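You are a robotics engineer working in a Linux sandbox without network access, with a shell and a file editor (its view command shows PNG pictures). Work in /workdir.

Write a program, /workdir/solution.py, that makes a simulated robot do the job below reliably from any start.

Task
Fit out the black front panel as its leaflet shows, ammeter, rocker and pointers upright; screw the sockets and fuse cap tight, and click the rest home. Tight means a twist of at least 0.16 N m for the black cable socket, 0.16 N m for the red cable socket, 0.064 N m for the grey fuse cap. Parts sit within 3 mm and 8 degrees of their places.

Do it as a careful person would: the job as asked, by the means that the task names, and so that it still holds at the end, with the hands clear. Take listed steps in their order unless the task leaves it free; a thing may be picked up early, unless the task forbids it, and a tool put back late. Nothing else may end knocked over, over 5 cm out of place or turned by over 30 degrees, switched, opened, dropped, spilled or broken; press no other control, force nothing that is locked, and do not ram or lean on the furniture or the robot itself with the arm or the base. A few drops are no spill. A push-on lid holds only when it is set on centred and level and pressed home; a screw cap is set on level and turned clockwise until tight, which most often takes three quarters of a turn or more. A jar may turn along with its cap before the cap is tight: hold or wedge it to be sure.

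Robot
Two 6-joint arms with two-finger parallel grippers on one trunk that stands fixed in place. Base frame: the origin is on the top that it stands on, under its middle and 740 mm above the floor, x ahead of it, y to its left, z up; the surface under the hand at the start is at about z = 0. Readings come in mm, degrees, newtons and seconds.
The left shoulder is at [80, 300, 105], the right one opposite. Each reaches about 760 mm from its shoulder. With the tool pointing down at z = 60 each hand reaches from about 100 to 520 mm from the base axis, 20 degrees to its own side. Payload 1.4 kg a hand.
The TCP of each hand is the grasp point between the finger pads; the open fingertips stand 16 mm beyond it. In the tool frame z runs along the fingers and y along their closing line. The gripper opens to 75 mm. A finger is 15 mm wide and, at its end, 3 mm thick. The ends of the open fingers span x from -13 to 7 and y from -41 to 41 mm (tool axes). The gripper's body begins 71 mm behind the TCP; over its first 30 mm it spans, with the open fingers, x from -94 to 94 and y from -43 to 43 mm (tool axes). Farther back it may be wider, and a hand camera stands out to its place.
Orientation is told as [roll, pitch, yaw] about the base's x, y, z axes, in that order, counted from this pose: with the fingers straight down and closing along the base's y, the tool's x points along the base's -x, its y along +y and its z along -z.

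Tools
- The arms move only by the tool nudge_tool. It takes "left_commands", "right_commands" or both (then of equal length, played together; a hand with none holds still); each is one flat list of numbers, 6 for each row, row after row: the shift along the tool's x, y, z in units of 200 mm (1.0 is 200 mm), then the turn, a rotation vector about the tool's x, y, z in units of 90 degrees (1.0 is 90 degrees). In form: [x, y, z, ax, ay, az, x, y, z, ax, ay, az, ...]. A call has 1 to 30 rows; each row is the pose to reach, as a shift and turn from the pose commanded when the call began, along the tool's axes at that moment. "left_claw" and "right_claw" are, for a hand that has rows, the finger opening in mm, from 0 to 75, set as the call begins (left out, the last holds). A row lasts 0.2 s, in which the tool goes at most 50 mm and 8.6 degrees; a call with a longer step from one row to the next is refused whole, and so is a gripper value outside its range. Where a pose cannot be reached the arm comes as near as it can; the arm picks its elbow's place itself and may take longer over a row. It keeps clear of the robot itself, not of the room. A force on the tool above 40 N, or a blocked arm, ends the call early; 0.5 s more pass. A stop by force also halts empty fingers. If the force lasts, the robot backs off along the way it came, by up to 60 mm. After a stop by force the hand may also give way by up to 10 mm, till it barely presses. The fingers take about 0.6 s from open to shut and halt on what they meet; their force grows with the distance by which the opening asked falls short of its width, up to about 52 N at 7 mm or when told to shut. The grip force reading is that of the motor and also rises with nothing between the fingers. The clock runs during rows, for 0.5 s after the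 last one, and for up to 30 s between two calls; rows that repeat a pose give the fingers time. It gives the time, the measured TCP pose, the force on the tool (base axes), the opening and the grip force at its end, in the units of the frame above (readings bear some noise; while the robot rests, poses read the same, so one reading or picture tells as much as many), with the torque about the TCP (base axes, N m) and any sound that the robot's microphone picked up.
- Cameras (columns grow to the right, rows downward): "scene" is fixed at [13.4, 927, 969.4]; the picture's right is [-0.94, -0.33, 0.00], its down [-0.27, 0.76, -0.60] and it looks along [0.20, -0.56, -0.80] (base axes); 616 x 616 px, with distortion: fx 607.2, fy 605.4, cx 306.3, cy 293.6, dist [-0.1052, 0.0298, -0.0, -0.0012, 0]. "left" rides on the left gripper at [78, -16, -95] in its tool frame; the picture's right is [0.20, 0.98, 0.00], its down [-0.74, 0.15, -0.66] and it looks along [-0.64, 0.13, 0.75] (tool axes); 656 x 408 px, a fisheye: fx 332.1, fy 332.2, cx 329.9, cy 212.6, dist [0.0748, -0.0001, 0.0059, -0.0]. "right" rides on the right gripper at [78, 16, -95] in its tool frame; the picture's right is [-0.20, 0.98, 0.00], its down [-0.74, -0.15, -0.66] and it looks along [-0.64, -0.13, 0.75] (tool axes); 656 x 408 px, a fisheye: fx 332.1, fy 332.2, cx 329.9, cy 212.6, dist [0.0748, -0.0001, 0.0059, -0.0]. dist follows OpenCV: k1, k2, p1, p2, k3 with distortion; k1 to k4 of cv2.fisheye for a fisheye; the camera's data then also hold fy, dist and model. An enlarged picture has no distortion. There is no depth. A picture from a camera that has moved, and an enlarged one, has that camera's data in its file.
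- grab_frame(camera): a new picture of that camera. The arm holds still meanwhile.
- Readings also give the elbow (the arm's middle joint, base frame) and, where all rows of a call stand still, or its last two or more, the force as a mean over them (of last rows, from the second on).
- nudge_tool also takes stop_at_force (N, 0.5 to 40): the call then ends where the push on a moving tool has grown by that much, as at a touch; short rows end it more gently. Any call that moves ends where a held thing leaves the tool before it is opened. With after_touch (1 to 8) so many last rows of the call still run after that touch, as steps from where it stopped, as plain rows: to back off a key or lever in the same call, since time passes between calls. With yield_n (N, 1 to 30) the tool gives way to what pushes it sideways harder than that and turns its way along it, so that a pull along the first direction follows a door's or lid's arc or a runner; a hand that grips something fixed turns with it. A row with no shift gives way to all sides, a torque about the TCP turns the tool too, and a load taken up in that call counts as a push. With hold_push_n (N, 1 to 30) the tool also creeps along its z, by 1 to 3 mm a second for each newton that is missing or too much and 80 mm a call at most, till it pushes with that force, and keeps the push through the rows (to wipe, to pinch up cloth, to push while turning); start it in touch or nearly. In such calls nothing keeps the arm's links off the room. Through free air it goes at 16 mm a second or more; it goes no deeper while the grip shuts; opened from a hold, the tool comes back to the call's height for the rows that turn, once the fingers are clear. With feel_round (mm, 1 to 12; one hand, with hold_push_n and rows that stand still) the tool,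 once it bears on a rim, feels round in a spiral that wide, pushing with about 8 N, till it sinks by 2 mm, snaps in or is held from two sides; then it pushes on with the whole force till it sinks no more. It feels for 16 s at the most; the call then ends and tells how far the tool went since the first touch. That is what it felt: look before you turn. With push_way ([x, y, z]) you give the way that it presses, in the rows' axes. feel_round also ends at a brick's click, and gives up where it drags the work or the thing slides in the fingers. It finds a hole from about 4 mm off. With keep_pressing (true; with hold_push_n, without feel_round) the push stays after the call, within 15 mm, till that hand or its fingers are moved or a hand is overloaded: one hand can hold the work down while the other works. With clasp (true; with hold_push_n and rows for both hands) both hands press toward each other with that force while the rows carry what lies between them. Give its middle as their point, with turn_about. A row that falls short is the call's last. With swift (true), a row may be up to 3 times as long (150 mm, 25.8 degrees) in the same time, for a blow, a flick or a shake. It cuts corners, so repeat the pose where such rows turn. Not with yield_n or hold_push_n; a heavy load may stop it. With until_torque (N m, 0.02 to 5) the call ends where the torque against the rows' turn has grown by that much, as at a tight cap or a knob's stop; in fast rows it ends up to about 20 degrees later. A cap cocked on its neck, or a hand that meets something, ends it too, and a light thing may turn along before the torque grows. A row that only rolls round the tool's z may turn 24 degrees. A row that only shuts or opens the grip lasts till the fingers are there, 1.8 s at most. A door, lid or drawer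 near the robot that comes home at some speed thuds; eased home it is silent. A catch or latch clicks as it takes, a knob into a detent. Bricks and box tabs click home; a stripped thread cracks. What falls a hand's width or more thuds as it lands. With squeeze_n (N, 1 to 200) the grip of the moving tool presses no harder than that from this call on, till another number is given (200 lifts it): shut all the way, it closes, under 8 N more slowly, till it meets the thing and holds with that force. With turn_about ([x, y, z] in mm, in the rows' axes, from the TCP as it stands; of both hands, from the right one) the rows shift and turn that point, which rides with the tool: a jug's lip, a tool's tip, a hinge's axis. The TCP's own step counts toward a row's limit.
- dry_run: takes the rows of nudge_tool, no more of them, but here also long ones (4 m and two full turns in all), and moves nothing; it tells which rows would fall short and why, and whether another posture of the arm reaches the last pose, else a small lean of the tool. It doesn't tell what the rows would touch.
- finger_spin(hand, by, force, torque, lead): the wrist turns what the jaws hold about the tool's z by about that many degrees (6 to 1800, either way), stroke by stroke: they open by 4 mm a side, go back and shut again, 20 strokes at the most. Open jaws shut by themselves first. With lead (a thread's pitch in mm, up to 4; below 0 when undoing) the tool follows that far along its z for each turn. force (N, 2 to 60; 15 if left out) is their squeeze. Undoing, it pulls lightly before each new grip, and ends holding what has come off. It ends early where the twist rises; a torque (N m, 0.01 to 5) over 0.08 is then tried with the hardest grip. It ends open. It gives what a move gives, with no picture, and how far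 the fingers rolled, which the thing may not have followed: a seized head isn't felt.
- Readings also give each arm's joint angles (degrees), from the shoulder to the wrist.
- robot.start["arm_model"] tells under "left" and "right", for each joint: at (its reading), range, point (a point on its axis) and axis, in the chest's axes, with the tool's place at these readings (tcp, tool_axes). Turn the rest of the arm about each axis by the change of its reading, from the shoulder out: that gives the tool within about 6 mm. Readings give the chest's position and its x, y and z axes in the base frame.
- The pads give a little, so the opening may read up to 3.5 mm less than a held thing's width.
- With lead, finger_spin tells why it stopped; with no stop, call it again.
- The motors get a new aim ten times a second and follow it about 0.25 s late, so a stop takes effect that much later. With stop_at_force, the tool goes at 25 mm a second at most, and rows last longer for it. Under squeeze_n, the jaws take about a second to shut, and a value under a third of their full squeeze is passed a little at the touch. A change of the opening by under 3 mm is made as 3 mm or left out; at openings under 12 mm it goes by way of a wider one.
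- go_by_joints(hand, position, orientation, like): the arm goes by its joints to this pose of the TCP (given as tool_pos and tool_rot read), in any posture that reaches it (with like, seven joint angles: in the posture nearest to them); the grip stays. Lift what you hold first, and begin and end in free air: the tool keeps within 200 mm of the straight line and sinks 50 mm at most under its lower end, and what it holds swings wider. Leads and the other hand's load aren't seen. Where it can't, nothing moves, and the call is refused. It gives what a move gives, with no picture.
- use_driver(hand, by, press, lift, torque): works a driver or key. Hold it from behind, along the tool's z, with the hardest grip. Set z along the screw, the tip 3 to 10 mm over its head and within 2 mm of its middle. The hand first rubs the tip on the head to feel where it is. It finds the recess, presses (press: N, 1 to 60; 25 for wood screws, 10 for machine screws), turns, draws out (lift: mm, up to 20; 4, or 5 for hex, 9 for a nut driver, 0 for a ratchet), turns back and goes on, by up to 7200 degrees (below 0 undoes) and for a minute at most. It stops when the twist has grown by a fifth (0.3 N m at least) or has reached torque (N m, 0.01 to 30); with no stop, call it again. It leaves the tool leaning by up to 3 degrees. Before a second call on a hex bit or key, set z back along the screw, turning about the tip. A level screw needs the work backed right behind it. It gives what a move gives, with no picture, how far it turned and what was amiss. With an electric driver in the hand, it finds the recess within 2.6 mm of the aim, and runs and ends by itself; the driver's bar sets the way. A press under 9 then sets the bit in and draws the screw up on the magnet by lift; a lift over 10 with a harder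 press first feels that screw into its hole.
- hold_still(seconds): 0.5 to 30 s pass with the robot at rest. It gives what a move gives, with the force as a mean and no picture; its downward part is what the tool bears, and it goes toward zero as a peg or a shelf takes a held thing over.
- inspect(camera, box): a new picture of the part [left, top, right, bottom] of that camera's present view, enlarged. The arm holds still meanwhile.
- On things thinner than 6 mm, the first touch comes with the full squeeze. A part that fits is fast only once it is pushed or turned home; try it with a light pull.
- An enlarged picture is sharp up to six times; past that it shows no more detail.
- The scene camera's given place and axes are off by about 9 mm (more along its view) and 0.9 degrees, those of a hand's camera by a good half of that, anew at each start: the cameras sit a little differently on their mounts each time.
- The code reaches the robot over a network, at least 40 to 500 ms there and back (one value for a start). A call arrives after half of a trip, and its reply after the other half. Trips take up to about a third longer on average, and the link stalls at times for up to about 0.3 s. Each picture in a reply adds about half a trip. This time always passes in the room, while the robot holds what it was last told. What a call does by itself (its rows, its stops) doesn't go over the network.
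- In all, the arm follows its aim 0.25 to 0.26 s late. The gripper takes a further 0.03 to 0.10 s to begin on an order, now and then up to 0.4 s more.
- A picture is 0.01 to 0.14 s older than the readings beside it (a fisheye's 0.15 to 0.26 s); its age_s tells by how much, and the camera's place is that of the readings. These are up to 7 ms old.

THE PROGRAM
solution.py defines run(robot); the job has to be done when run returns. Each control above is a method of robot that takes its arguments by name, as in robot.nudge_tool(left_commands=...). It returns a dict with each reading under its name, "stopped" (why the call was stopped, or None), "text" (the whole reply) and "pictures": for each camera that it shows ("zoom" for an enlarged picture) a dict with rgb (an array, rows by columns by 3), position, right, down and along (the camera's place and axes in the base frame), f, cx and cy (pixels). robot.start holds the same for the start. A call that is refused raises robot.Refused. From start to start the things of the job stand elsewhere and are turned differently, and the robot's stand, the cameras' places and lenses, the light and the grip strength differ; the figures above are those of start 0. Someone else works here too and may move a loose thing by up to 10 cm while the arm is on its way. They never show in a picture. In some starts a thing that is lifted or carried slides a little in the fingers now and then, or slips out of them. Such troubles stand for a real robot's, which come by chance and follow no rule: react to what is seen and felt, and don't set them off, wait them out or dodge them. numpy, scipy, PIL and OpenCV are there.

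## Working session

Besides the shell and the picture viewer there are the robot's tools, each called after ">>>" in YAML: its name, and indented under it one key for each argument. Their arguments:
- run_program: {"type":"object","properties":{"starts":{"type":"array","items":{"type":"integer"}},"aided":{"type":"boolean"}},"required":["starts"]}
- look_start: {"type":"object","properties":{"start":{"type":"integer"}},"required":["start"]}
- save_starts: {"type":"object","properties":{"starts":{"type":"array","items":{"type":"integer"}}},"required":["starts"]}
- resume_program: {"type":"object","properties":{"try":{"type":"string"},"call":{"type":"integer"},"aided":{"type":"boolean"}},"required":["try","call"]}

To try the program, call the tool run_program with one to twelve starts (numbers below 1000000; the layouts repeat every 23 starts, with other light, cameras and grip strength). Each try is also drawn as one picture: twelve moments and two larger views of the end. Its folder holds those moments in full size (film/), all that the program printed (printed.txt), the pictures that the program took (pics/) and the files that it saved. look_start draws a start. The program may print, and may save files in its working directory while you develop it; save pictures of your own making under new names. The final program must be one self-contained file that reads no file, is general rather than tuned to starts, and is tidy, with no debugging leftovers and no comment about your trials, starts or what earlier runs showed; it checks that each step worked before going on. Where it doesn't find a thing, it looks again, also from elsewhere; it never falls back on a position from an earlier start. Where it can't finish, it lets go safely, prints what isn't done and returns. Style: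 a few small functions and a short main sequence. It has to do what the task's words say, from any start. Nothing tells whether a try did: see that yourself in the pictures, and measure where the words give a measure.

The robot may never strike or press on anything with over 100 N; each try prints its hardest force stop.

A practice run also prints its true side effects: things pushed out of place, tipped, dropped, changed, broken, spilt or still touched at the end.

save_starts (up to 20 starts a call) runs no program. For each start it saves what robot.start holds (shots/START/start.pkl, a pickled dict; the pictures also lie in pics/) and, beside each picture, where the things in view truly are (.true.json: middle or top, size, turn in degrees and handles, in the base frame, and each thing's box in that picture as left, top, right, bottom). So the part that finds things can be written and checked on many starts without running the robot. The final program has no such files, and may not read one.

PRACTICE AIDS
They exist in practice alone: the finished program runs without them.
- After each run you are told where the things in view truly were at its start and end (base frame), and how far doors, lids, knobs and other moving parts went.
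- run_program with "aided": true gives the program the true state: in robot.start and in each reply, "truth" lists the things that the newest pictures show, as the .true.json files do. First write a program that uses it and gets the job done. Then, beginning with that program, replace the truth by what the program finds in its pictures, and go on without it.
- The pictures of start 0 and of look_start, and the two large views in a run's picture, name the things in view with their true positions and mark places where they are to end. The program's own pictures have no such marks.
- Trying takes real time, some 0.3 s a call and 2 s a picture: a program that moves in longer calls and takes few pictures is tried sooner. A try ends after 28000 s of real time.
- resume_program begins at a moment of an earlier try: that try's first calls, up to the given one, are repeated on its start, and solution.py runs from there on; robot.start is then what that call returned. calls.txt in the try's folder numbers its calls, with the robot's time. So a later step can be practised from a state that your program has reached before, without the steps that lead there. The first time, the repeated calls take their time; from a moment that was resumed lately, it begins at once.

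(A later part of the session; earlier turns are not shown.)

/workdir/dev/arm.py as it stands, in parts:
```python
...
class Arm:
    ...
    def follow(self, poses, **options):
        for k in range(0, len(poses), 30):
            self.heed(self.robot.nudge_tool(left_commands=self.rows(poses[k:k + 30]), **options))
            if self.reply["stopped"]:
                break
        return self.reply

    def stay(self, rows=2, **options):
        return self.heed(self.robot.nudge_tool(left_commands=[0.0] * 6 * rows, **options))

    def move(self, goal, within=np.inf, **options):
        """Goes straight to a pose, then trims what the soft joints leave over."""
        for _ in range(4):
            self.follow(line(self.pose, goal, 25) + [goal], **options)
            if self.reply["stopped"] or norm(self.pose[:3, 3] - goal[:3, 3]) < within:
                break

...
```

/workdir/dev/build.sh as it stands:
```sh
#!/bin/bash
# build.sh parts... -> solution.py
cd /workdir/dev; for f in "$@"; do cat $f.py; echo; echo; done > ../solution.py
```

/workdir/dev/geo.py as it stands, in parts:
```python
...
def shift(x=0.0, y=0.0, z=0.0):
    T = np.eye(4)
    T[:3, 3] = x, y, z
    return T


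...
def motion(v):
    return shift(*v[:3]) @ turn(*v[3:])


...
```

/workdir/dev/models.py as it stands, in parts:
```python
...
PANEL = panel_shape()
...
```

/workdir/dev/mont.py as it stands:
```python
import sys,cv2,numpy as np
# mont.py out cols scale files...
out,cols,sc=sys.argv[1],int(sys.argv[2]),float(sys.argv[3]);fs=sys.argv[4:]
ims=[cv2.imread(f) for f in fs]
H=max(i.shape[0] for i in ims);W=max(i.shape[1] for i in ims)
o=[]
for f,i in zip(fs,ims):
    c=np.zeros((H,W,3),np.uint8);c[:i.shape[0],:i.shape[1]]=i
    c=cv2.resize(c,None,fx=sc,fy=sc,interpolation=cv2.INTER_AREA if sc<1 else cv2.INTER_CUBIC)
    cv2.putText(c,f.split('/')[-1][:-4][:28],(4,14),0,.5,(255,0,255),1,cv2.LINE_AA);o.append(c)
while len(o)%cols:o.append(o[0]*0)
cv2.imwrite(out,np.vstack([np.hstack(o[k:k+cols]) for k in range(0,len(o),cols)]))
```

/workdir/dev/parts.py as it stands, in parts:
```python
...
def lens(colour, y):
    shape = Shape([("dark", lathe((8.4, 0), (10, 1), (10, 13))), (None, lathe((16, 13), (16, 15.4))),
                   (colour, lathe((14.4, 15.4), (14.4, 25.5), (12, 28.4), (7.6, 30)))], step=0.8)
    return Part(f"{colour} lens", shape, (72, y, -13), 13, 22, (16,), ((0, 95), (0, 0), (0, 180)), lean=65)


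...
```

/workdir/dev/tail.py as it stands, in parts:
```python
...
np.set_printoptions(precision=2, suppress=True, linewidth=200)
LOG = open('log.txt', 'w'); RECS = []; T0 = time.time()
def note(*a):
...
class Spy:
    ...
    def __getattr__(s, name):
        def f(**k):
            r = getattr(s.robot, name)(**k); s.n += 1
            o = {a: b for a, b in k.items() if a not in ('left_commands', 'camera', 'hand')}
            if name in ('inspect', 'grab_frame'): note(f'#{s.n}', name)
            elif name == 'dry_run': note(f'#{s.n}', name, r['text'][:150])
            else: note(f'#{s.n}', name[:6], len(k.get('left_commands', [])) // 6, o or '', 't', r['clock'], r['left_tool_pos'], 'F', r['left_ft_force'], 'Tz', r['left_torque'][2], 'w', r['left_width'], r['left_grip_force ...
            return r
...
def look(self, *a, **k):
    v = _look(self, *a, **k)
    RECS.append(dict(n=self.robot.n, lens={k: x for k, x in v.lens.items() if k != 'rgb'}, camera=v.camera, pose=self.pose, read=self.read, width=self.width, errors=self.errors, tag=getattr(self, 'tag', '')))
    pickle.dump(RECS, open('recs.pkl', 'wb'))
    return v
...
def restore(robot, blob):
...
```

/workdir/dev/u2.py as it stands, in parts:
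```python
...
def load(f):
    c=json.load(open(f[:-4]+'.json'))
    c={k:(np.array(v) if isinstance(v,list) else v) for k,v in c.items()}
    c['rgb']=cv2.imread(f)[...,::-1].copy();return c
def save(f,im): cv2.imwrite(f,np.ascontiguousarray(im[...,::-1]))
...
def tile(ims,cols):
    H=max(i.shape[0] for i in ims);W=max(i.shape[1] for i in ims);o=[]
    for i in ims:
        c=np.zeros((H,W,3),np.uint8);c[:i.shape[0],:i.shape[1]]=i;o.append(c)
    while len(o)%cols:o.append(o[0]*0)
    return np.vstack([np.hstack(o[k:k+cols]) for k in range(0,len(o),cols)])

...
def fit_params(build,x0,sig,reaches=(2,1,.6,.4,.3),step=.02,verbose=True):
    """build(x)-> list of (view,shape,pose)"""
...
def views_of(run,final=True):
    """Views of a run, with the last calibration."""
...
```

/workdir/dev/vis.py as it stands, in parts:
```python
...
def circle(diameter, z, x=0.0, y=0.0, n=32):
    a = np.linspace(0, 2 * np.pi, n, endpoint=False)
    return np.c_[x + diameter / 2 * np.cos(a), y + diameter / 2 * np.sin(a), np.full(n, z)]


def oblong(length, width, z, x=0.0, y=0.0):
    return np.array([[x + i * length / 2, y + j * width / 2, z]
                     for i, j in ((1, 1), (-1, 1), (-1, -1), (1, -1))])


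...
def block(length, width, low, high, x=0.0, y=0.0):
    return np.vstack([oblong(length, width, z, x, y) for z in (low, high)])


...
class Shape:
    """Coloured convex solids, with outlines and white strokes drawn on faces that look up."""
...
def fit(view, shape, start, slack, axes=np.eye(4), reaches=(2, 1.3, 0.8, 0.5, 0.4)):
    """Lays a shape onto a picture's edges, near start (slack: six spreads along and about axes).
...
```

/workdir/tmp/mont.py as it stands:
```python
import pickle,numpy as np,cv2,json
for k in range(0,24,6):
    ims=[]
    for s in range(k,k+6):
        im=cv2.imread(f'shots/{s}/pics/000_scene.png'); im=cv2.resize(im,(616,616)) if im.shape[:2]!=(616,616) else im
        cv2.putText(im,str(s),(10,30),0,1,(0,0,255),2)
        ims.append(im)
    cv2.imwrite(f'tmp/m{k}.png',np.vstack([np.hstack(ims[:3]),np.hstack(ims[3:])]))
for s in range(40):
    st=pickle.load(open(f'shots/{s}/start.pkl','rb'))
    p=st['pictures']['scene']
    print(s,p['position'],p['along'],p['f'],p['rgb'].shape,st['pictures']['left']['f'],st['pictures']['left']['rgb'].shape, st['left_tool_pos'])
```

```bash
cd /workdir; sed -n '/PANEL/,$p' runs/014_start6/log.txt | grep -v "grab_frame\|inspect" | cut -c1-260; ls runs/014_start6
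```

```text
[   74] PANEL [359.71 407.04  50.     0.     0.     0.7 ] [ 0.   -0.33 -0.04  3.1   2.41  0.29  0.03  0.04  0.53  0.35 -2.06 -6.48 -3.38  0.07  0.11  0.11 -2.53 -0.13 -0.37]
[   83] #17 nudge_ 23 {'left_claw': 0} t 43.3 [157.4, 155.1, 160.3] F [0.2, -0.7, 1.4] Tz 0.0 w 0.0 40.1 
[   90] #19 nudge_ 10 {'left_claw': 0} t 46.5 [280.9, 64.9, 204.1] F [-1.2, 1.7, -2.1] Tz -0.04 w 0.0 39.1 
[   95] #21 nudge_ 9 {'left_claw': 0} t 49.5 [404.9, 180.9, 200.8] F [-1.6, -0.3, -0.1] Tz -0.03 w 0.0 39.8 
[  108] #23 nudge_ 30 {'left_claw': 0} t 56.6 [268.2, 374.1, 197.8] F [-0.4, 1.3, 0.7] Tz 0.01 w 0.0 39.8 
[  111] #24 nudge_ 3 {'left_claw': 0} t 58.0 [263.9, 378.2, 197.7] F [0.2, 1.0, 1.0] Tz -0.01 w 0.0 40.0 
[  118] #26 nudge_ 13 {'left_claw': 0} t 61.8 [314.4, 515.6, 206.0] F [-2.1, -2.1, -2.5] Tz -0.01 w 0.0 39.7 
[  125] #28 nudge_ 10 {'left_claw': 0} t 65.0 [159.4, 467.2, 159.4] F [-0.5, 1.4, 0.4] Tz -0.02 w 0.0 39.6 
[  133] #30 nudge_ 19 {'left_claw': 0} t 70.0 [178.1, 275.4, 152.9] F [0.3, 0.4, 0.7] Tz -0.02 w 0.0 40.0 
[  146] survey blue knob 0.55 [157.35 370.26  10.2 ] 1.0 -78.0
[  146] survey black socket 0.53 [256.5  550.15  16.5 ] 1.0 0.0
[  146] survey green lens 0.52 [158.2  206.26   8.09] -0.09 -105.0
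[  146] survey ammeter 0.5 [393.25 588.74  17.35] 1.0 30.0
[  146] survey rocker 0.5 [449.66 140.55  11.63] 0.14 15.0
[  146] survey fuse cap 0.48 [378.56 662.56  10.  ] 1.0 0.0
[  146] survey yellow lens 0.47 [316.64 122.38   8.09] -0.09 165.0
[  146] survey red socket 0.44 [284.78 194.43  16.5 ] 1.0 0.0
[  146] survey red knob 0.41 [425.43 672.04  10.2 ] 1.0 -9.0
[  146] survey fuse 0.26 [516.6  181.41  19.  ] 1.0 0.0
[  146] ===== ammeter
[  146] plan direct 3.59 16 66.0
[  167] #32 nudge_ 26 {'left_claw': np.float64(66.0)} t 85.3 [406.4, 593.2, 82.6] F [2.6, 1.6, 1.1] Tz -0.01 w 66.2 0.1 
[  172] measure ammeter [('ammeter', np.float64(0.49)), ('fuse', np.float64(0.17)), ('fuse cap', np.float64(0.17))]
[  172]   at [396.17 590.14  17.95] low 0.17 tilt 1.0 yaw 33.21 0.58
[  172] plan direct 3.73 16 66.0
[  176] #34 nudge_ 2 {'left_claw': np.float64(66.00000000000023)} t 87.7 [412.3, 592.9, 71.0] F [2.3, 1.1, 0.6] Tz -0.01 w 66.2 0.0 
[  177] #35 nudge_ 2 {'left_claw': np.float64(66.00000000000023)} t 89.0 [411.6, 592.7, 66.7] F [-2.0, -1.2, -1.0] Tz -0.04 w 66.2 0.1 
[  180] #36 nudge_ 3  t 90.4 [413.8, 593.2, 43.8] F [0.4, 0.5, 0.8] Tz 0.02 w 66.2 0.1 
[  183] #37 nudge_ 2  t 91.5 [411.7, 592.4, 38.8] F [1.7, 0.4, 0.1] Tz 0.0 w 66.2 0.1 
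[  184] #38 nudge_ 2  t 92.7 [411.9, 592.2, 38.6] F [1.1, 1.0, 0.4] Tz 0.02 w 66.2 0.0 
[  186] #39 nudge_ 2  t 93.9 [411.2, 591.9, 39.6] F [-1.1, -0.6, -0.5] Tz 0.02 w 66.2 0.1 
[  186] grasp off [-0.26 -1.47  1.81  0.4  -0.05 -0.05] held [ -0.  -0. -40.   0.   0.  90.]
[  190] #40 nudge_ 1 {'left_claw': 0, 'squeeze_n': 40} t 96.0 [412.0, 592.3, 40.8] F [1.1, 1.1, -0.2] Tz 0.01 w 51.1 33.4 
[  195] #41 nudge_ 3  t 98.5 [412.0, 592.8, 76.5] F [1.8, 1.2, -0.3] Tz 0.0 w 3.4 0.1 stopped in row 3 (left hand): the held thing left the tool; the commanded pose is now the measured one
[  199] #42 nudge_ 10  t 101.4 [442.9, 451.9, 99.7] F [-3.3, -1.7, -1.2] Tz -0.03 w 0.0 39.5 
[  202] in hand [ 1.89  2.75 -0.64  1.22 -1.25 -0.06] 0.32
[  206] local [0.2  0.35 0.33] [ 0.17 -0.42 -0.01] 0.74
[  207] #45 nudge_ 2  t 103.4 [443.0, 447.6, 96.3] F [0.8, 0.1, 0.4] Tz 0.0 w 0.0 39.3 
[  209] #46 nudge_ 2  t 104.6 [442.1, 447.3, 92.8] F [-0.4, 0.3, -0.3] Tz 0.03 w 0.0 39.5 
[  209] over [-0.44 -0.55 25.37 -0.01  0.08  0.08]
[  245] #47 nudge_ 8 {'hold_push_n': 8, 'feel_round': 5, 'push_way': [0.019, 0.023, 1.0]} t 125.2 [447.9, 447.5, 45.6] F [-5.9, 5.4, 10.8] Tz -0.15 w 0.0 39.4 the left tool went since the first touch: [0.2, 1.9, 1.8]
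[  245] at [  5.87   5.44 -20.48   8.11  -0.32   1.51]
[  250] #48 nudge_ 8 {'hold_push_n': 8, 'push_way': [0.019, 0.023, 1.0]} t 127.5 [447.9, 447.6, 45.7] F [-5.7, 5.0, 10.7] Tz -0.14 w 0.0 40.0 
[  250] at [  5.87   5.54 -20.38   8.11  -0.32   1.51]
[  254] #49 nudge_ 8 {'hold_push_n': 15, 'push_way': [0.019, 0.023, 1.0]} t 129.9 [448.0, 447.6, 45.1] F [-3.3, 5.8, 15.6] Tz -0.16 w 0.0 39.4 
[  254] at [  5.97   5.53 -20.98   8.11  -0.32   1.51]
[  259] #50 nudge_ 8 {'hold_push_n': 25, 'push_way': [0.019, 0.023, 1.0]} t 132.3 [448.0, 447.4, 44.0] F [-5.8, 4.3, 21.3] Tz -0.19 w 0.0 40.0 
[  259] at [  6.13   5.73 -22.     8.65  -0.6    1.87]
[  262] #51 nudge_ 3 {'left_claw': 10.0} t 133.9 [454.2, 448.1, 44.6] F [-4.5, 4.5, 21.1] Tz -0.12 w 9.7 0.0 
[  264] #52 nudge_ 3  t 135.2 [453.4, 447.3, 47.3] F [-5.7, 4.5, 1.1] Tz -0.03 w 9.9 0.0 
[  267] seen [ 0.01  0.14 -0.16  0.93 -0.17 -0.1 ] 0.13
[  267] ===== rocker
[  269] plan 100.06 4.39 41 1 (array([141.63, 551.23,   9.41]), np.float64(0.13917310096006547))
[  276] #54 nudge_ 16 {'left_claw': np.float64(38.000000000000014)} t 139.8 [441.9, 447.9, 51.0] F [6.2, 2.6, -0.2] Tz -0.02 w 32.9 0.0 stops so far: 1, the hardest at 40 N / stopped in row 5 (left hand): the force on the tool passed its limit at 40 N (the rea
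[  280] measure rocker [('yellow lens', np.float64(0.14)), ('rocker', np.float64(0.1)), ('fuse cap', np.float64(0.09))]
[  280] ===== green lens
[  282] #56 dry_run every row is in reach
[  282] plan direct 16.17 2 30.0
[  291] #57 nudge_ 30 {'left_claw': np.float64(30.00000000000003)} t 147.8 [277.4, 233.7, 148.5] F [1.7, 1.7, 1.1] Tz -0.06 w 30.1 0.0 stops so far: 1, the hardest at 40 N
[  296] #58 nudge_ 11 {'left_claw': np.float64(30.00000000000003)} t 150.8 [178.9, 230.7, 60.1] F [1.5, -0.5, 1.3] Tz 0.01 w 30.1 0.1 stops so far: 1, the hardest at 40 N
[  299] measure green lens [('fuse', np.float64(0.01)), ('rocker', np.float64(0.0)), ('fuse cap', np.float64(0.0))]
[  299] ===== yellow lens
[  302] plan 19.56 1.58 63 1 (array([136.01, 485.59,   9.4 ]), np.float64(-0.08715574274765824))
[  316] #60 nudge_ 26 {'left_claw': np.float64(30.000000000000057)} t 161.1 [332.7, 105.6, 62.9] F [0.6, -1.0, 1.2] Tz 0.04 w 30.1 0.1 stops so far: 1, the hardest at 40 N
[  320] measure yellow lens [('yellow lens', np.float64(0.43)), ('fuse cap', np.float64(0.23)), ('fuse', np.float64(0.21))]
[  320]   at [317.97 122.13   5.41] low -2.68 tilt -0.09 yaw 173.02 0.7
[  323] plan 24.66 6.69 6 1 (array([136.01, 485.59,   9.4 ]), np.float64(-0.08715574274765824))
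[  329] #62 nudge_ 3 {'left_claw': np.float64(30.000000000000004)} t 166.0 [332.3, 108.5, 42.0] F [0.2, -1.1, 0.5] Tz -0.03 w 30.1 0.0 stops so far: 1, the hardest at 40 N
[  331] #63 nudge_ 3  t 167.4 [333.7, 108.3, 18.4] F [2.7, -1.8, 3.0] Tz -0.02 w 30.1 0.0 stops so far: 1, the hardest at 40 N
[  333] #64 nudge_ 2  t 168.5 [333.6, 108.2, 18.1] F [1.2, -1.3, 4.0] Tz -0.01 w 30.1 0.0 stops so far: 1, the hardest at 40 N
[  335] #65 nudge_ 2  t 169.7 [333.1, 108.3, 17.7] F [-2.6, 1.2, 2.6] Tz -0.06 w 30.1 0.0 stops so far: 1, the hardest at 40 N
[  335] grasp off [ 0.78  0.09 -1.05  0.44  0.   -0.19] held [-21.92   0.   -10.08   0.    95.     0.  ]
[  340] #66 nudge_ 1 {'left_claw': 0, 'squeeze_n': 40} t 171.8 [333.9, 107.2, 18.0] F [1.0, -1.5, 4.1] Tz -0.03 w 12.8 33.7 stops so far: 1, the hardest at 40 N
[  343] #67 nudge_ 3  t 173.2 [332.2, 108.5, 42.6] F [-1.9, 0.1, -1.2] Tz -0.03 w 12.8 33.6 stops so far: 1, the hardest at 40 N
[  345] in hand [-0.94  0.88 -0.09  0.14 -0.65 -0.03] 0.62
[  358] #69 nudge_ 30  t 180.4 [124.5, 508.1, 52.1] F [-1.6, 1.8, 1.4] Tz -0.05 w 12.8 33.6 stops so far: 1, the hardest at 40 N
[  362] #70 nudge_ 1  t 181.3 [124.7, 505.3, 48.2] F [-0.5, -0.5, 1.1] Tz -0.06 w 12.8 33.6 stops so far: 1, the hardest at 40 N
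[  365] #71 nudge_ 2  t 182.5 [123.9, 505.5, 29.0] F [-0.6, 0.5, 1.1] Tz 0.0 w 12.8 34.0 stops so far: 1, the hardest at 40 N
[  368] #72 nudge_ 2  t 183.7 [124.4, 505.9, 22.6] F [-0.6, -0.2, 0.9] Tz -0.01 w 12.8 33.5 stops so far: 1, the hardest at 40 N
[  368] down off [ 1.29  0.15 -0.49 -0.03  0.29 -0.  ]
[  371] #73 nudge_ 3 {'left_claw': 26.8} t 185.3 [123.9, 503.5, 22.3] F [-1.2, 0.3, 3.4] Tz 0.0 w 26.6 0.2 stops so far: 1, the hardest at 40 N
[  374] #74 nudge_ 3  t 186.6 [123.8, 502.5, 63.5] F [-0.6, -0.2, -0.6] Tz 0.02 w 26.6 0.1 stops so far: 1, the hardest at 40 N
[  374] #75 dry_run every row is in reach
[  374] plan direct 12.35 2 30.0
[  379] #76 nudge_ 13 {'left_claw': np.float64(30.000000000000114)} t 190.4 [94.7, 513.7, 62.7] F [0.0, 1.1, 1.3] Tz 0.03 w 29.7 0.0 stops so far: 1, the hardest at 40 N
[  383] measure yellow lens [('yellow lens', np.float64(0.39)), ('fuse', np.float64(0.23)), ('fuse cap', np.float64(0.12))]
[  383]   at [120.6  478.52   4.05] low -4.1 tilt -0.09 yaw -20.39 0.68
calls.txt
film
film.png
log.txt
pics
printed.txt
recs.pkl
s033_ammeter.png
s043_ammeter.png
s053_ammeter.png
s061_yellowlens.png
s068_yellowlens.png
s077_yellowlens.png
solution.py
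state031.pkl
state046.pkl
state053.pkl
```

```bash
cd /workdir; sed -n '/PANEL/,$p' runs/014_start15/log.txt | grep -v "grab_frame\|inspect\|'left_claw': 0} t" | sed 's/np.float64//g; s/0000000000[0-9]*//g' | cut -c9-230 | head -90; python dev/mont.py tmp/a.png 5 0.8 runs/014_start6/s0*.png runs/014_start15/s*.png
```

```text
PANEL [308.72 251.95  50.     0.     0.    -0.49] [ 0.   -0.05  0.35  2.84 -0.36 -4.3   0.04  0.05  0.66  0.35  1.21 -0.6   0.74 -0.04 -0.1  -0.06 -1.97  0.03 -0.51]
survey blue knob 0.55 [253.63 -36.17  10.2 ] 1.0 -21.0
survey black socket 0.54 [256.23 497.48  16.5 ] 1.0 0.0
survey red knob 0.54 [210.69 434.65  10.2 ] 1.0 102.0
survey red socket 0.46 [430.73  14.36  16.5 ] 1.0 0.0
survey rocker 0.46 [ 291.52 -103.16   11.63] 0.14 105.0
survey green lens 0.43 [364.02  10.98   8.09] -0.09 45.0
survey yellow lens 0.43 [176.17  80.72   8.09] -0.09 165.0
survey ammeter 0.4 [322.68 412.5   17.35] 1.0 15.0
survey fuse cap 0.33 [203.19 553.57  10.  ] 1.0 0.0
survey fuse 0.19 [458.49  92.98  19.  ] 1.0 0.0
===== ammeter
plan direct 2.6 19 66.0
#32 nudge_ 30 {'left_claw': (66.)} t 75.8 [336.7, 421.5, 141.8] F [-0.1, -0.8, 0.1] Tz -0.02 w 65.9 0.0 
#33 nudge_ 3 {'left_claw': (66.)} t 77.0 [339.2, 423.6, 89.5] F [0.1, 0.4, 1.0] Tz -0.01 w 65.9 0.1 
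measure ammeter [('ammeter', (0.43)), ('fuse', (0.22)), ('fuse cap', (0.12))]
  at [319.63 412.77  14.12] low -3.79 tilt 1.0 yaw 17.49 0.69
plan direct 2.72 19 66.0
#35 nudge_ 30 {'left_claw': (66.)} t 84.8 [316.1, 417.2, 138.6] F [-3.1, -0.1, -1.5] Tz 0.03 w 65.9 0.2 
#36 nudge_ 7 {'left_claw': (66.)} t 86.9 [333.0, 416.1, 87.2] F [0.6, 0.1, 1.3] Tz 0.0 w 65.9 0.1 
measure ammeter [('ammeter', (0.52)), ('fuse', (0.2)), ('fuse cap', (0.17))]
  at [320.51 409.24  16.75] low -0.93 tilt 1.0 yaw 17.17 0.6
plan direct 2.67 19 66.0
#38 nudge_ 2 {'left_claw': (66.)} t 89.0 [332.3, 413.4, 66.4] F [0.6, 0.1, 0.8] Tz 0.03 w 65.9 0.1 
#39 nudge_ 2  t 90.0 [332.8, 413.0, 41.4] F [-2.1, -1.5, -0.1] Tz 0.02 w 65.9 0.1 
grasp off [-0.29 -0.42  0.29  0.3  -0.08  0.24] held [ -0.  -0. -40.   0.   0.  90.]
#40 nudge_ 1 {'left_claw': 0, 'squeeze_n': 40} t 91.4 [332.6, 412.0, 40.1] F [0.4, 0.7, -0.5] Tz 0.01 w 51.4 35.6 
#41 nudge_ 3  t 92.6 [331.5, 411.8, 70.5] F [-0.4, 0.1, -1.1] Tz 0.03 w 51.4 35.3 
#42 nudge_ 9  t 95.1 [390.4, 295.1, 110.7] F [1.0, 0.2, -0.3] Tz 0.0 w 51.4 35.3 
in hand [ 0.94  0.4  -0.64  0.7  -1.2   0.6 ] 0.62
local [0.17 0.1  0.12] [ 0.18 -0.26 -0.14] 0.8
#45 nudge_ 2  t 96.5 [388.9, 295.3, 95.1] F [-0.2, -0.6, -0.1] Tz 0.0 w 51.4 35.5 
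#46 nudge_ 2  t 97.5 [389.7, 295.1, 93.9] F [-2.2, 0.3, -1.5] Tz 0.02 w 51.4 35.8 
#47 nudge_ 2  t 98.5 [390.0, 295.0, 93.7] F [-4.1, -0.2, -3.2] Tz 0.06 w 51.4 35.8 
#48 nudge_ 2  t 99.5 [389.8, 294.7, 94.0] F [-1.8, 0.1, -1.9] Tz 0.0 w 51.4 35.6 
over [-0.38 -0.29 23.69 -0.14  0.29  0.01]
#49 nudge_ 8 {'hold_push_n': 8, 'feel_round': 5, 'push_way': [0.013, 0.027, 1.0]} t 103.8 [390.5, 293.8, 69.2] F [0.5, -0.9, 0.6] Tz 0.02 w 51.4 35.6 the left tool went since the first touch: [-0.3, -0.5, -19.3] / stopped 
at [ 0.38 -1.03 -1.13  0.01 -0.1   0.11]
#50 nudge_ 8 {'hold_push_n': 8, 'push_way': [0.013, 0.027, 1.0]} t 106.0 [390.6, 293.5, 68.0] F [0.6, -1.5, 7.0] Tz 0.03 w 51.4 35.3 
at [ 0.79 -1.18 -2.4   0.15 -0.59  0.2 ]
#51 nudge_ 8 {'hold_push_n': 15, 'push_way': [0.013, 0.027, 1.0]} t 108.3 [390.8, 293.7, 66.7] F [0.7, -2.3, 14.5] Tz 0.0 w 51.4 35.2 
at [ 1.23 -0.95 -3.77  0.18 -0.98  0.3 ]
#52 nudge_ 8 {'hold_push_n': 25, 'push_way': [0.013, 0.027, 1.0]} t 110.5 [390.5, 293.6, 65.5] F [-0.7, -3.0, 22.5] Tz 0.09 w 51.4 35.3 
at [ 1.3  -0.74 -5.05  0.54 -1.55  0.28]
#53 nudge_ 3 {'left_claw': 61.4} t 111.9 [395.0, 293.3, 66.4] F [0.3, -2.8, 22.3] Tz 0.14 w 61.3 0.2 
#54 nudge_ 3  t 113.1 [393.9, 295.6, 76.9] F [-2.5, -0.2, -0.4] Tz 0.02 w 61.3 0.1 
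seen [ 0.18  0.98 -1.29  1.88  0.39 -0.24] 0.52
===== rocker
plan 31.19 17.32 80 1 (array([146.52, 566.3 ,   0.  ]), (1.0))
#56 nudge_ 30 {'left_claw': (40.93817185446772)} t 123.2 [380.7, -73.9, 142.1] F [-6.1, 4.6, -2.2] Tz -0.05 w 41.0 0.0 
#57 nudge_ 8 {'left_claw': (40.93817185446772)} t 125.4 [323.8, -99.3, 68.4] F [-0.1, -0.3, 0.7] Tz -0.02 w 41.0 0.0 
measure rocker [('rocker', (0.38)), ('fuse cap', (0.16)), ('fuse', (0.14))]
  at [ 289.05 -104.7    11.63] low -0.36 tilt 0.15 yaw 100.53 0.54
plan 44.31 30.44 67 1 (array([146.52, 566.3 ,   0.  ]), (1.0))
#59 nudge_ 4 {'left_claw': (59.67841735768913)} t 130.3 [321.0, -98.2, 42.8] F [4.5, -2.9, -0.2] Tz -0.02 w 59.8 0.1 
#60 nudge_ 2 {'left_claw': (59.67841735768913)} t 131.3 [322.4, -98.4, 47.5] F [0.8, -1.6, 0.4] Tz -0.01 w 59.8 0.1 
#61 nudge_ 2  t 132.3 [317.0, -109.9, 35.4] F [0.9, -0.4, 1.1] Tz -0.03 w 59.8 0.0 
#62 nudge_ 2  t 133.3 [314.1, -108.7, 25.8] F [2.4, -1.0, -0.5] Tz 0.02 w 59.8 0.1 
#63 nudge_ 2  t 134.3 [314.1, -108.5, 25.7] F [-0.9, 1.2, 0.0] Tz -0.04 w 59.8 0.1 
#64 nudge_ 2  t 135.3 [314.2, -109.3, 27.5] F [-1.1, 1.4, 1.0] Tz -0.01 w 59.8 0.0 
grasp off [ 0.12  0.22  0.15  0.06  0.   -0.05] held [-18.77   0.   -27.75  39.04  39.04  83.72]
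#65 nudge_ 1 {'left_claw': 0, 'squeeze_n': 40} t 137.2 [314.5, -110.0, 28.0] F [1.7, -0.6, 1.8] Tz 0.01 w 31.8 32.8 
#66 nudge_ 3  t 138.4 [312.5, -108.7, 55.7] F [0.7, 1.1, -2.5] Tz 0.0 w 31.8 32.3 
in hand [ 0.57  0.14  0.06  0.35 -0.14 -0.06] 0.19
#68 nudge_ 30  t 145.2 [265.1, 521.7, 155.1] F [1.5, 3.1, 1.5] Tz 0.05 w 31.8 32.4 
#69 nudge_ 10  t 147.8 [136.9, 577.2, 64.5] F [-0.7, -0.3, 1.2] Tz 0.03 w 31.4 34.9 
#70 nudge_ 2  t 148.8 [138.0, 575.9, 46.2] F [-2.3, -0.1, 4.8] Tz 0.0 w 31.4 34.8 
#71 nudge_ 2  t 149.8 [138.5, 576.4, 45.9] F [-3.8, -1.7, 7.7] Tz 0.04 w 31.4 34.6 
#72 nudge_ 2  t 150.8 [139.1, 577.2, 45.4] F [-3.0, -4.4, 10.9] Tz -0.01 w 31.4 34.1 
#73 nudge_ 2  t 151.9 [139.1, 577.9, 44.8] F [-3.1, -2.5, 12.7] Tz -0.02 w 31.4 34.9 
#74 nudge_ 2  t 152.9 [139.4, 579.1, 43.9] F [-3.9, -4.9, 16.8] Tz 0.0 w 31.4 34.6 
down off [ 3.06 -3.96  7.41 -1.65 -0.51  0.05]
#75 nudge_ 3 {'left_claw': 45.4} t 154.3 [136.0, 569.7, 21.2] F [-0.2, -2.7, 4.0] Tz -0.01 w 45.4 0.6 
#76 nudge_ 3  t 155.5 [116.6, 564.8, 49.0] F [0.2, -0.6, -0.6] Tz 0.0 w 45.1 0.0 
plan direct 6.48 17 46.0
#77 nudge_ 16 {'left_claw': (46.)} t 159.4 [150.7, 579.7, 87.2] F [-0.5, 0.7, 0.6] Tz -0.04 w 45.1 0.1 
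measure rocker [('rocker', (0.47)), ('red knob', (0.3)), ('fuse', (0.16))]
  at [151.29 566.82  14.91] low -1.17 tilt 1.0 yaw -69.15 0.5
plan direct 7.19 6 46.0
#79 nudge_ 3 {'left_claw': (46.)} t 161.3 [165.1, 579.2, 57.3] F [-0.8, -0.3, -0.1] Tz -0.01 w 45.1 0.1 
#80 nudge_ 2 {'left_claw': (46.)} t 162.3 [166.0, 578.6, 59.4] F [-0.6, -0.6, -0.1] Tz -0.01 w 45.1 0.0 
#81 nudge_ 2  t 163.3 [162.5, 579.3, 38.2] F [-0.9, 0.2, 0.7] Tz 0.0 w 45.1 0.1 
#82 nudge_ 2  t 164.3 [160.7, 577.6, 34.7] F [0.2, 0.5, 0.4] Tz -0.03 w 45.1 0.0 
grasp off [ 0.77 -0.44  0.72  0.19  0.28  0.22] held [  4.25   0.   -36.13   7.85  -7.85 -89.75]
#83 nudge_ 1 {'left_claw': 0, 'squeeze_n': 40} t 165.6 [160.7, 577.9, 34.2] F [-0.3, 0.2, 0.9] Tz -0.03 w 31.0 35.5 
#84 nudge_ 3  t 166.8 [161.4, 576.9, 64.6] F [-0.2, -0.3, 0.2] Tz -0.01 w 31.0 34.7 
#85 nudge_ 30  t 173.5 [328.8, 192.5, 145.3] F [3.2, 0.3, 2.2] Tz -0.06 w 31.0 35.1 
#86 nudge_ 2  t 174.5 [329.8, 189.2, 105.1] F [0.6, 0.4, -0.2] Tz 0.0 w 31.0 35.0 
in hand [-0.63 -2.84  0.47 -2.13  0.17 -0.15] 0.49
local [ 0.09 -1.05 -0.13] [-0.06 -0.08 -0.05] 0.78
```

View /workdir/tmp/a.png

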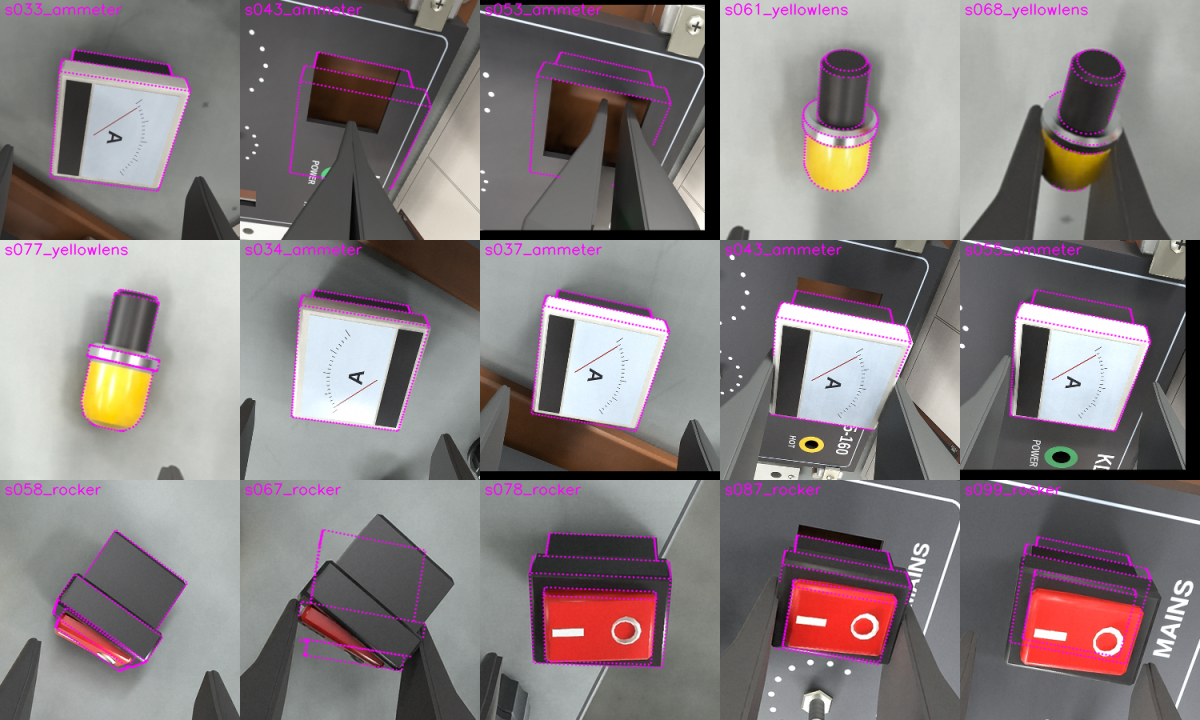

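```bash
cd /workdir; cat > dev/lg.sh <<'EOF'
#!/bin/bash
# lg.sh run from-pattern [to-pattern]
sed -n "/$2/,${3:-\$}p" /workdir/runs/$1/log.txt | grep -v "grab_frame\|inspect" | sed -E "s/np.float64//g; s/(\.[0-9])[0-9]{5,}/\1/g; s/nudge_ //; s/'//g; s/left_//g; s/stops so far: [0-9]+, the hardest at [0-9]+ N//; s/, push_way: \[[^]]*\]//; s/ +/ /g; s/, / /g; s/^\[ *[0-9]+\] //" | cut -c1-${W:-250}
EOF
chmod +x dev/lg.sh; grep -h "^.\{8\}#49" runs/014_start15/log.txt | cut -c150-; grep -h "^.\{8\}#54" runs/014_start6/log.txt | cut -c150-; W=330 dev/lg.sh 014_start15 "#89 " ; echo; W=200 dev/lg.sh 014_start5 "= ammeter" "/= green/"; grep PANEL runs/014_start5/log.txt
```

```text
1.4 35.6 the left tool went since the first touch: [-0.3, -0.5, -19.3] / stopped in row 8 (left hand): it sank and bears again, or is held from two sides; the commanded pose is now the measured one
 1, the hardest at 40 N / stopped in row 5 (left hand): the force on the tool passed its limit at 40 N (the readings are from after the stop); the commanded pose is now the measured one
#89 2 t 175.9 [329.2 189.3 92.0] F [1.6 0.1 0.3] Tz 0.04 w 31.0 35.0 
#90 2 t 176.9 [329.5 189.5 90.6] F [0.1 -0.7 0.4] Tz -0.01 w 31.0 34.9 
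#91 2 t 177.9 [329.7 190.9 89.3] F [-0.7 1.2 0.2] Tz -0.03 w 31.0 34.4 
#92 2 t 178.9 [330.3 191.6 89.6] F [-1.9 1.0 -1.9] Tz -0.01 w 31.0 34.9 
over [ 0.06 1.5 20.23 0.31 0.26 0.33]
#93 8 {hold_push_n: 8 feel_round: 5} t 196.8 [331.0 191.7 84.2] F [-0.9 1.7 11.1] Tz 0.04 w 31.0 35.1 the left tool went since the first touch: [0.4 -0.1 -0.3]
at [ 1.37 -0.78 14.92 -2.88 -0.61 -0.08]
#94 8 {hold_push_n: 8} t 199.0 [331.2 191.9 84.2] F [-2.1 0.5 9.7] Tz 0.04 w 31.0 35.3 
at [ 1.56 -0.59 14.94 -2.89 -0.6 -0.18]
#95 8 {hold_push_n: 15} t 201.2 [331.1 191.8 83.7] F [-2.8 2.3 14.7] Tz 0.03 w 31.0 35.4 
at [ 1.49 -1. 14.49 -3.31 -0.63 -0.25]
#96 8 {hold_push_n: 25} t 203.4 [330.9 191.8 81.7] F [-4.5 6.4 23.1] Tz -0.01 w 31.0 34.9 
at [ 1.62 -1.43 12.4 -3.88 -1.15 -0.13]
#97 3 {claw: 41.0} t 204.6 [332.6 194.0 69.1] F [-3.3 4.0 15.0] Tz -0.11 w 41.3 0.2 
#98 3 t 205.8 [334.2 200.5 90.2] F [-0.4 0.4 0.2] Tz -0.03 w 41.1 0.1 
seen [ 0.16 -0.41 1.73 0.33 1.53 0.01] 0.37
===== green lens
plan 20.11 1.77 76 1 (array([136.42 493.32 9.4 ]) (-0.0))
#100 16 {claw: (30.0)} t 213.8 [377.0 -3.4 64.8] F [3.0 -1.6 -0.2] Tz 0.06 w 31.4 9.9 
measure green lens [(red knob (0.16)) (fuse cap (0.1)) (fuse (0.09))]
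===== yellow lens
#102 dry_run every row is in reach
plan 20.07 1.48 69 1 (array([124.91 475.59 9.4 ]) (-0.0))
#103 15 {claw: (30.0)} t 221.6 [192.9 63.9 68.5] F [2.5 -1.8 0.6] Tz 0.01 w 31.4 9.9 
measure yellow lens [(fuse (0.14)) (red knob (0.14)) (fuse cap (0.11))]

===== ammeter
plan direct 7.51 6 66.0
#32 19 {claw: (66.0)} t 76.9 [405.2 516.7 79.8] F [-0.1 -0.2 -0.2] Tz 0.03 w 66.1 0.0 
measure ammeter [(ammeter (0.49)) (fuse (0.27)) (fuse cap (0.16))]
at [433.3 514.78 17.76] low -0.07 tilt 1.0 yaw -28.88 0.64
plan direct 7.55 6 66.0
#34 2 {claw: (66.0)} t 78.9 [409.7 515.6 62.5] F [0.8 1.5 1.3] Tz -0.07 w 66.1 0.1 
#35 3 t 80.2 [415.3 513.7 42.4] F [-0.1 -0.2 0.6] Tz -0.02 w 66.1 0.1 
#36 2 t 81.2 [414.2 511.7 36.4] F [0.3 1.2 1.0] Tz -0.01 w 66.1 0.1 
#37 2 t 82.2 [414.2 512.1 36.3] F [2.4 1.7 0.0] Tz -0.03 w 66.1 0.0 
grasp off [ 0.13 -0.43 1.37 0.02 0.06 -0.04] held [ -4.86 0. -39.57 0. 10. 0. ]
#38 1 {claw: 0 squeeze_n: 40} t 83.7 [413.9 511.5 35.0] F [-2.2 -0.6 0.1] Tz 0.0 w 51.3 35.6 
#39 3 t 84.9 [412.9 511.0 64.4] F [0.5 0.0 -1.8] Tz 0.05 w 51.3 35.4 
#40 13 t 88.2 [442.7 392.8 101.6] F [-3.9 -1.2 -2.8] Tz 0.0 w 51.3 36.2 
in hand [ 2.02 0.51 0.18 0.54 -0.7 0.49] 0.52
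local [0.96 0.31 0.33] [ 0.18 -0.18 -0.05] 0.9
#43 2 t 89.7 [441.2 391.9 94.7] F [0.9 0.1 -0.1] Tz 0.0 w 51.3 35.5 
#44 2 t 90.7 [440.5 391.1 88.8] F [-0.9 -0.6 -1.4] Tz 0.02 w 51.3 35.7 
#45 2 t 91.8 [442.7 392.1 89.0] F [2.1 0.8 0.2] Tz 0.01 w 51.3 35.3 
#46 2 t 92.8 [441.0 391.3 89.1] F [-1.1 0.0 -0.7] Tz 0.02 w 51.3 35.7 
over [-0.08 -0.15 24.27 0.01 0.22 -0.1 ]
#47 8 {hold_push_n: 8 feel_round: 5} t 110.8 [441.1 394.5 83.8] F [-0.8 -1.9 12.3] Tz 0.05 w 51.3 36.1 the left tool went since the first touch: [1.3 1.1 -0.3]
at [ 0.47 2.66 19.3 -1.1 -0.48 0.21]
#48 8 {hold_push_n: 8} t 113.1 [441.2 394.6 83.9] F [-1.5 -2.6 9.2] Tz 0.06 w 51.3 35.6 
at [ 0.57 2.82 19.4 -1. -0.49 0.23]
#49 8 {hold_push_n: 15} t 115.4 [445.2 394.1 78.0] F [0.8 -1.7 12.3] Tz 0.05 w 51.3 35.7 
at [ 5.29 2.31 13.95 -0.99 -1.58 0.11]
#50 8 {hold_push_n: 25} t 117.6 [448.3 394.2 70.6] F [-0.2 -2.9 20.5] Tz 0.18 w 51.3 35.6 
at [ 9.63 2.66 7.35 -0.68 -3.49 0.44]
#51 3 {claw: 61.3} t 119.0 [449.8 395.8 64.1] F [-2.8 -2.7 17.3] Tz 0.08 w 60.9 0.1 
#52 3 t 120.3 [442.2 398.5 66.6] F [-3.9 -2.1 -0.3] Tz 0.02 w 61.5 0.7 
seen [0.07 0.12 0.72 0.34 1.66 0.34] 0.17
===== rocker
plan 31.26 17.28 53 1 (array([146.52 566.3  0. ]) (1.0))
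#54 26 {claw: (48.9)} t 129.2 [400.7 16.4 68.2] F [1.8 -4.8 5.6] Tz 0.05 w 51.6 24.1 
measure rocker [(rocker (0.19)) (fuse cap (0.15)) (red knob (0.14))]
===== green lens
[   66] PANEL [394.11 344.02  50.     0.     0.    -0.56] [ 0.   -0.49 -0.27 -4.46 -1.19  4.63  0.02  0.03  0.47  0.38 -0.24 -2.27 10.9  -0.04  0.39  0.21 -0.21  0.04 -0.04]
```

```bash
cd /workdir; ls runs/014_start5/pics | tail -12; ls runs/014_start15/pics | tail -12; cat > tmp/v1.py <<'EOF'
exec(open('/workdir/dev/u2.py').read())
V=views_of('014_start5',False);W=views_of('014_start15',False)
print([(v.n,'dist' in v.lens) for v in V[15:]],[(v.n,'dist' in v.lens) for v in W[15:]])
g=lambda V,n:[v for v in V if v.n==n][0]
ims=[cv2.resize(g(V,41).lens['rgb'],(420,420),interpolation=cv2.INTER_AREA),cv2.resize(g(V,53).lens['rgb'],(420,420),interpolation=cv2.INTER_AREA),cv2.resize(g(W,87).lens['rgb'],(420,420),interpolation=cv2.INTER_AREA)]
print(g(V,41).lens['rgb'].shape)
save('tmp/a.png',tile(ims,3))
EOF
python tmp/v1.py
```

```text
043_zoom.json
043_zoom.png
053_zoom.json
053_zoom.png
054_left.json
054_left.png
067_zoom.json
067_zoom.png
070_zoom.json
070_zoom.png
074_zoom.json
074_zoom.png
096_zoom.json
096_zoom.png
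107_zoom.json
107_zoom.png
108_left.json
108_left.png
120_zoom.json
120_zoom.png
123_zoom.json
123_zoom.png
126_zoom.json
126_zoom.png
[(33, False), (41, False), (42, True), (53, False), (55, False), (58, False)] [(34, False), (37, False), (43, False), (44, True), (55, False), (58, False), (67, False), (78, False), (87, False), (88, True), (99, False), (101, False), (104, False)]
(656, 656, 3)
```

View /workdir/tmp/a.png

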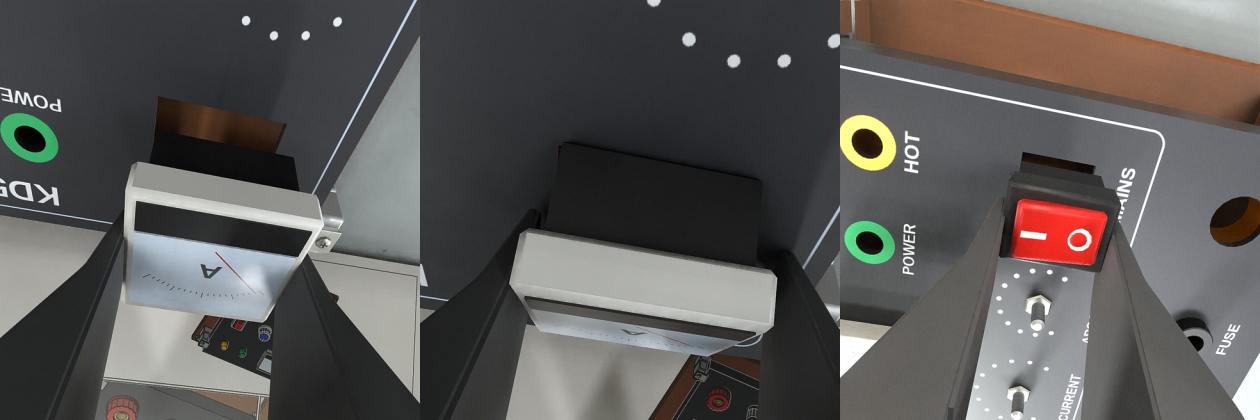

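```bash
cd /workdir; ls runs/014_start5/*.pkl; sed -n 44,48p runs/014_start5/calls.txt | cut -c1-200; python - <<'EOF'
s=open('dev/tail.py').read()
s=s.replace("r = getattr(s.robot, name)(**k); s.n += 1","r = getattr(s.robot, name)(**k); s.n += 1\n            CALLS.append((s.n, name, k, {a: b for a, b in r.items() if a != 'pictures'})); pickle.dump(CALLS, open('calls.pkl', 'wb'))").replace("RECS = [];","RECS = []; CALLS = [];")
open('dev/tail.py','w').write(s)
EOF
cat > dev/blob.sh <<'EOF'
#!/bin/bash
echo "BLOB = '$(base64 -w0 /workdir/runs/$1/state$2.pkl)'" > /workdir/dev/blob.py
EOF
chmod +x dev/blob.sh; dev/blob.sh 014_start5 046
cat > dev/e8.py <<'EOF'
def run(robot):
    robot = Spy(robot); bench = restore(robot, BLOB); arm = bench.arm
    arm.move(shift(z=15) @ arm.pose); rng = np.random.default_rng(1); base = arm.pose
    for k in range(50):
        size = (1, 0.4, 0.15)[k % 3] if k else 1
        if k % 3 == 0: goal = base @ motion(rng.uniform(-1, 1, 6) * (8, 8, 6, 3, 3, 3))
        else: goal = arm.pose @ motion(rng.uniform(-1, 1, 6) * size * (8, 8, 6, 3, 3, 3))
        arm.follow([goal] * (2 if k % 2 else 1))
        if k % 4 == 0: arm.look()
        if k % 10 == 0: arm.stay(3)
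EOF
dev/build.sh geo kin vis models parts match arm panel bench plan job tail blob e8
cat > tmp/f3.py <<'EOF'
exec(open('/workdir/dev/u2.py').read())
V=[]
for run in ('014_start6','014_start15','014_start5'):
    P=pickle.load(open(f'runs/{run}/state031.pkl','rb'))['panel']
    for v in views_of(run):
        if 'dist' in v.lens and v.n<=16 or (run,v.n) in (('014_start6',43),('014_start6',44)):
            T,s=fit(v,PANEL,P,(3,3,3,1,1,1),reaches=(2,1,.5,.5))
            if s>.6 and 'dist' in v.lens: V.append((v,T))
print(len(V))
def hole(x): return Shape([(None,block(1,1,-3,-2,x[0],x[1]))],[oblong(x[2],x[3],0,x[0],x[1])],[((0,0,-500),(0,1,-500))],step=2)
for x0 in ((68,45,46,46),(2,-62,28,20)):
    print(fit_params(lambda x:[(v,hole(x),T) for v,T in V],x0,(2,2,2,2)))
def rh(x): return Shape([(None,block(1,1,-3,-2,x[0],x[1]))],[circle(x[2],0,x[0],x[1],24)],[((0,0,-500),(0,1,-500))],step=4)
for x0 in ((-75,60,22.6),(-75,-60,22.6),(72,-22,10.8),(72,-64,10.8)):
    print(fit_params(lambda x:[(v,rh(x),T) for v,T in V],x0,(2,2,2),reaches=(1,.6,.4)))
EOF
python tmp/f3.py
```

```text
runs/014_start5/recs.pkl
runs/014_start5/state031.pkl
runs/014_start5/state046.pkl
runs/014_start5/state053.pkl
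44 90.7 s nudge_tool
45 91.8 s nudge_tool
46 92.8 s nudge_tool
47 110.8 s nudge_tool
48 113.1 s nudge_tool
25
support 0.78 sd [0.02 0.02 0.03 0.03]
[68.09 45.08 44.76 44.79]
support 0.74 sd [0.02 0.01 0.04 0.03]
[  1.97 -61.92  27.62  19.57]Traceback (most recent call last):
  File "/workdir/tmp/f3.py", line 15, in <module>
    print(fit_params(lambda x:[(v,rh(x),T) for v,T in V],x0,(2,2,2),reaches=(1,.6,.4)))
          ~~~~~~~~~~^^^^^^^^^^^^^^^^^^^^^^^^^^^^^^^^^^^^^^^^^^^^^^^^^^^^^^^^^^^^^^^^^^
  File "<string>", line 34, in fit_params
TypeError: cannot unpack non-iterable NoneType object
```

>>> resume_program:
  try: "014_start5"
  call: 46

```text
start 5: the program ran to its end; ended at 150 s after 70 calls; force stops 0; side effects: fp meter is still touched; picture: runs/015_start5/film.png
truly, at the start (base frame, mm): ammeter middle [411.0, 520.0, 18.0], turned -119.0 degrees; mains rocker middle [412.0, 22.0, 12.0], turned 61.0 degrees; green lamp lens middle [384.0, 215.0, 8.0], turned -121.0 degrees; yellow lamp lens middle [256.0, 199.0, 8.0], turned 88.0 degrees; black cable socket middle [150.0, 494.0, 17.0], turned 100.0 degrees; red cable socket middle [215.0, 257.0, 17.0], turned -114.0 degrees; grey fuse cap middle [269.0, 556.0, 10.0], turned 68.0 degrees; red pointer knob middle [218.0, 344.0, 11.0], turned -173.0 degrees; blue pointer knob middle [416.0, 114.0, 11.0], turned 34.0 degrees; red guard knob middle [270.0, -335.0, 9.0], turned 180.0 degrees; red scrap tray middle [350.0, -440.0, 15.0], turned -90.0 degrees; clear roller guard middle [265.0, -215.0, 6.0], turned -90.0 degrees; panel leaflet middle [620.0, 352.0, 133.0], turned -90.0 degrees; drive leaflet middle [629.0, -225.0, 133.0], turned -90.0 degrees; yellow roller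 knob middle [390.0, -55.0, 9.0], turned 180.0 degrees; worn drive roller middle [460.0, -55.0, 6.0], turned -90.0 degrees
truly, at the end (base frame, mm): ammeter middle [439.0, 398.0, 91.0], turned -92.0 degrees; mains rocker middle [412.0, 22.0, 12.0], turned 61.0 degrees; green lamp lens middle [384.0, 215.0, 8.0], turned -121.0 degrees; yellow lamp lens middle [256.0, 199.0, 8.0], turned 88.0 degrees; black cable socket middle [150.0, 494.0, 17.0], turned 100.0 degrees; red cable socket middle [215.0, 257.0, 17.0], turned -114.0 degrees; grey fuse cap middle [269.0, 556.0, 10.0], turned 68.0 degrees; red pointer knob middle [218.0, 344.0, 11.0], turned -173.0 degrees; blue pointer knob middle [416.0, 114.0, 11.0], turned 34.0 degrees; red guard knob middle [270.0, -335.0, 9.0], turned 180.0 degrees; panel leaflet middle [620.0, 352.0, 133.0], turned -90.0 degrees; red scrap tray middle [350.0, -440.0, 15.0], turned -90.0 degrees; clear roller guard middle [265.0, -215.0, 6.0], turned -90.0 degrees; drive leaflet middle [629.0, -225.0, 133.0], turned -90.0 degrees; yellow roller knob middle [390.0, -55.0, 9.0], turned 180.0 degrees; worn drive roller middle [460.0, -55.0, 6.0], turned -90.0 degrees
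```

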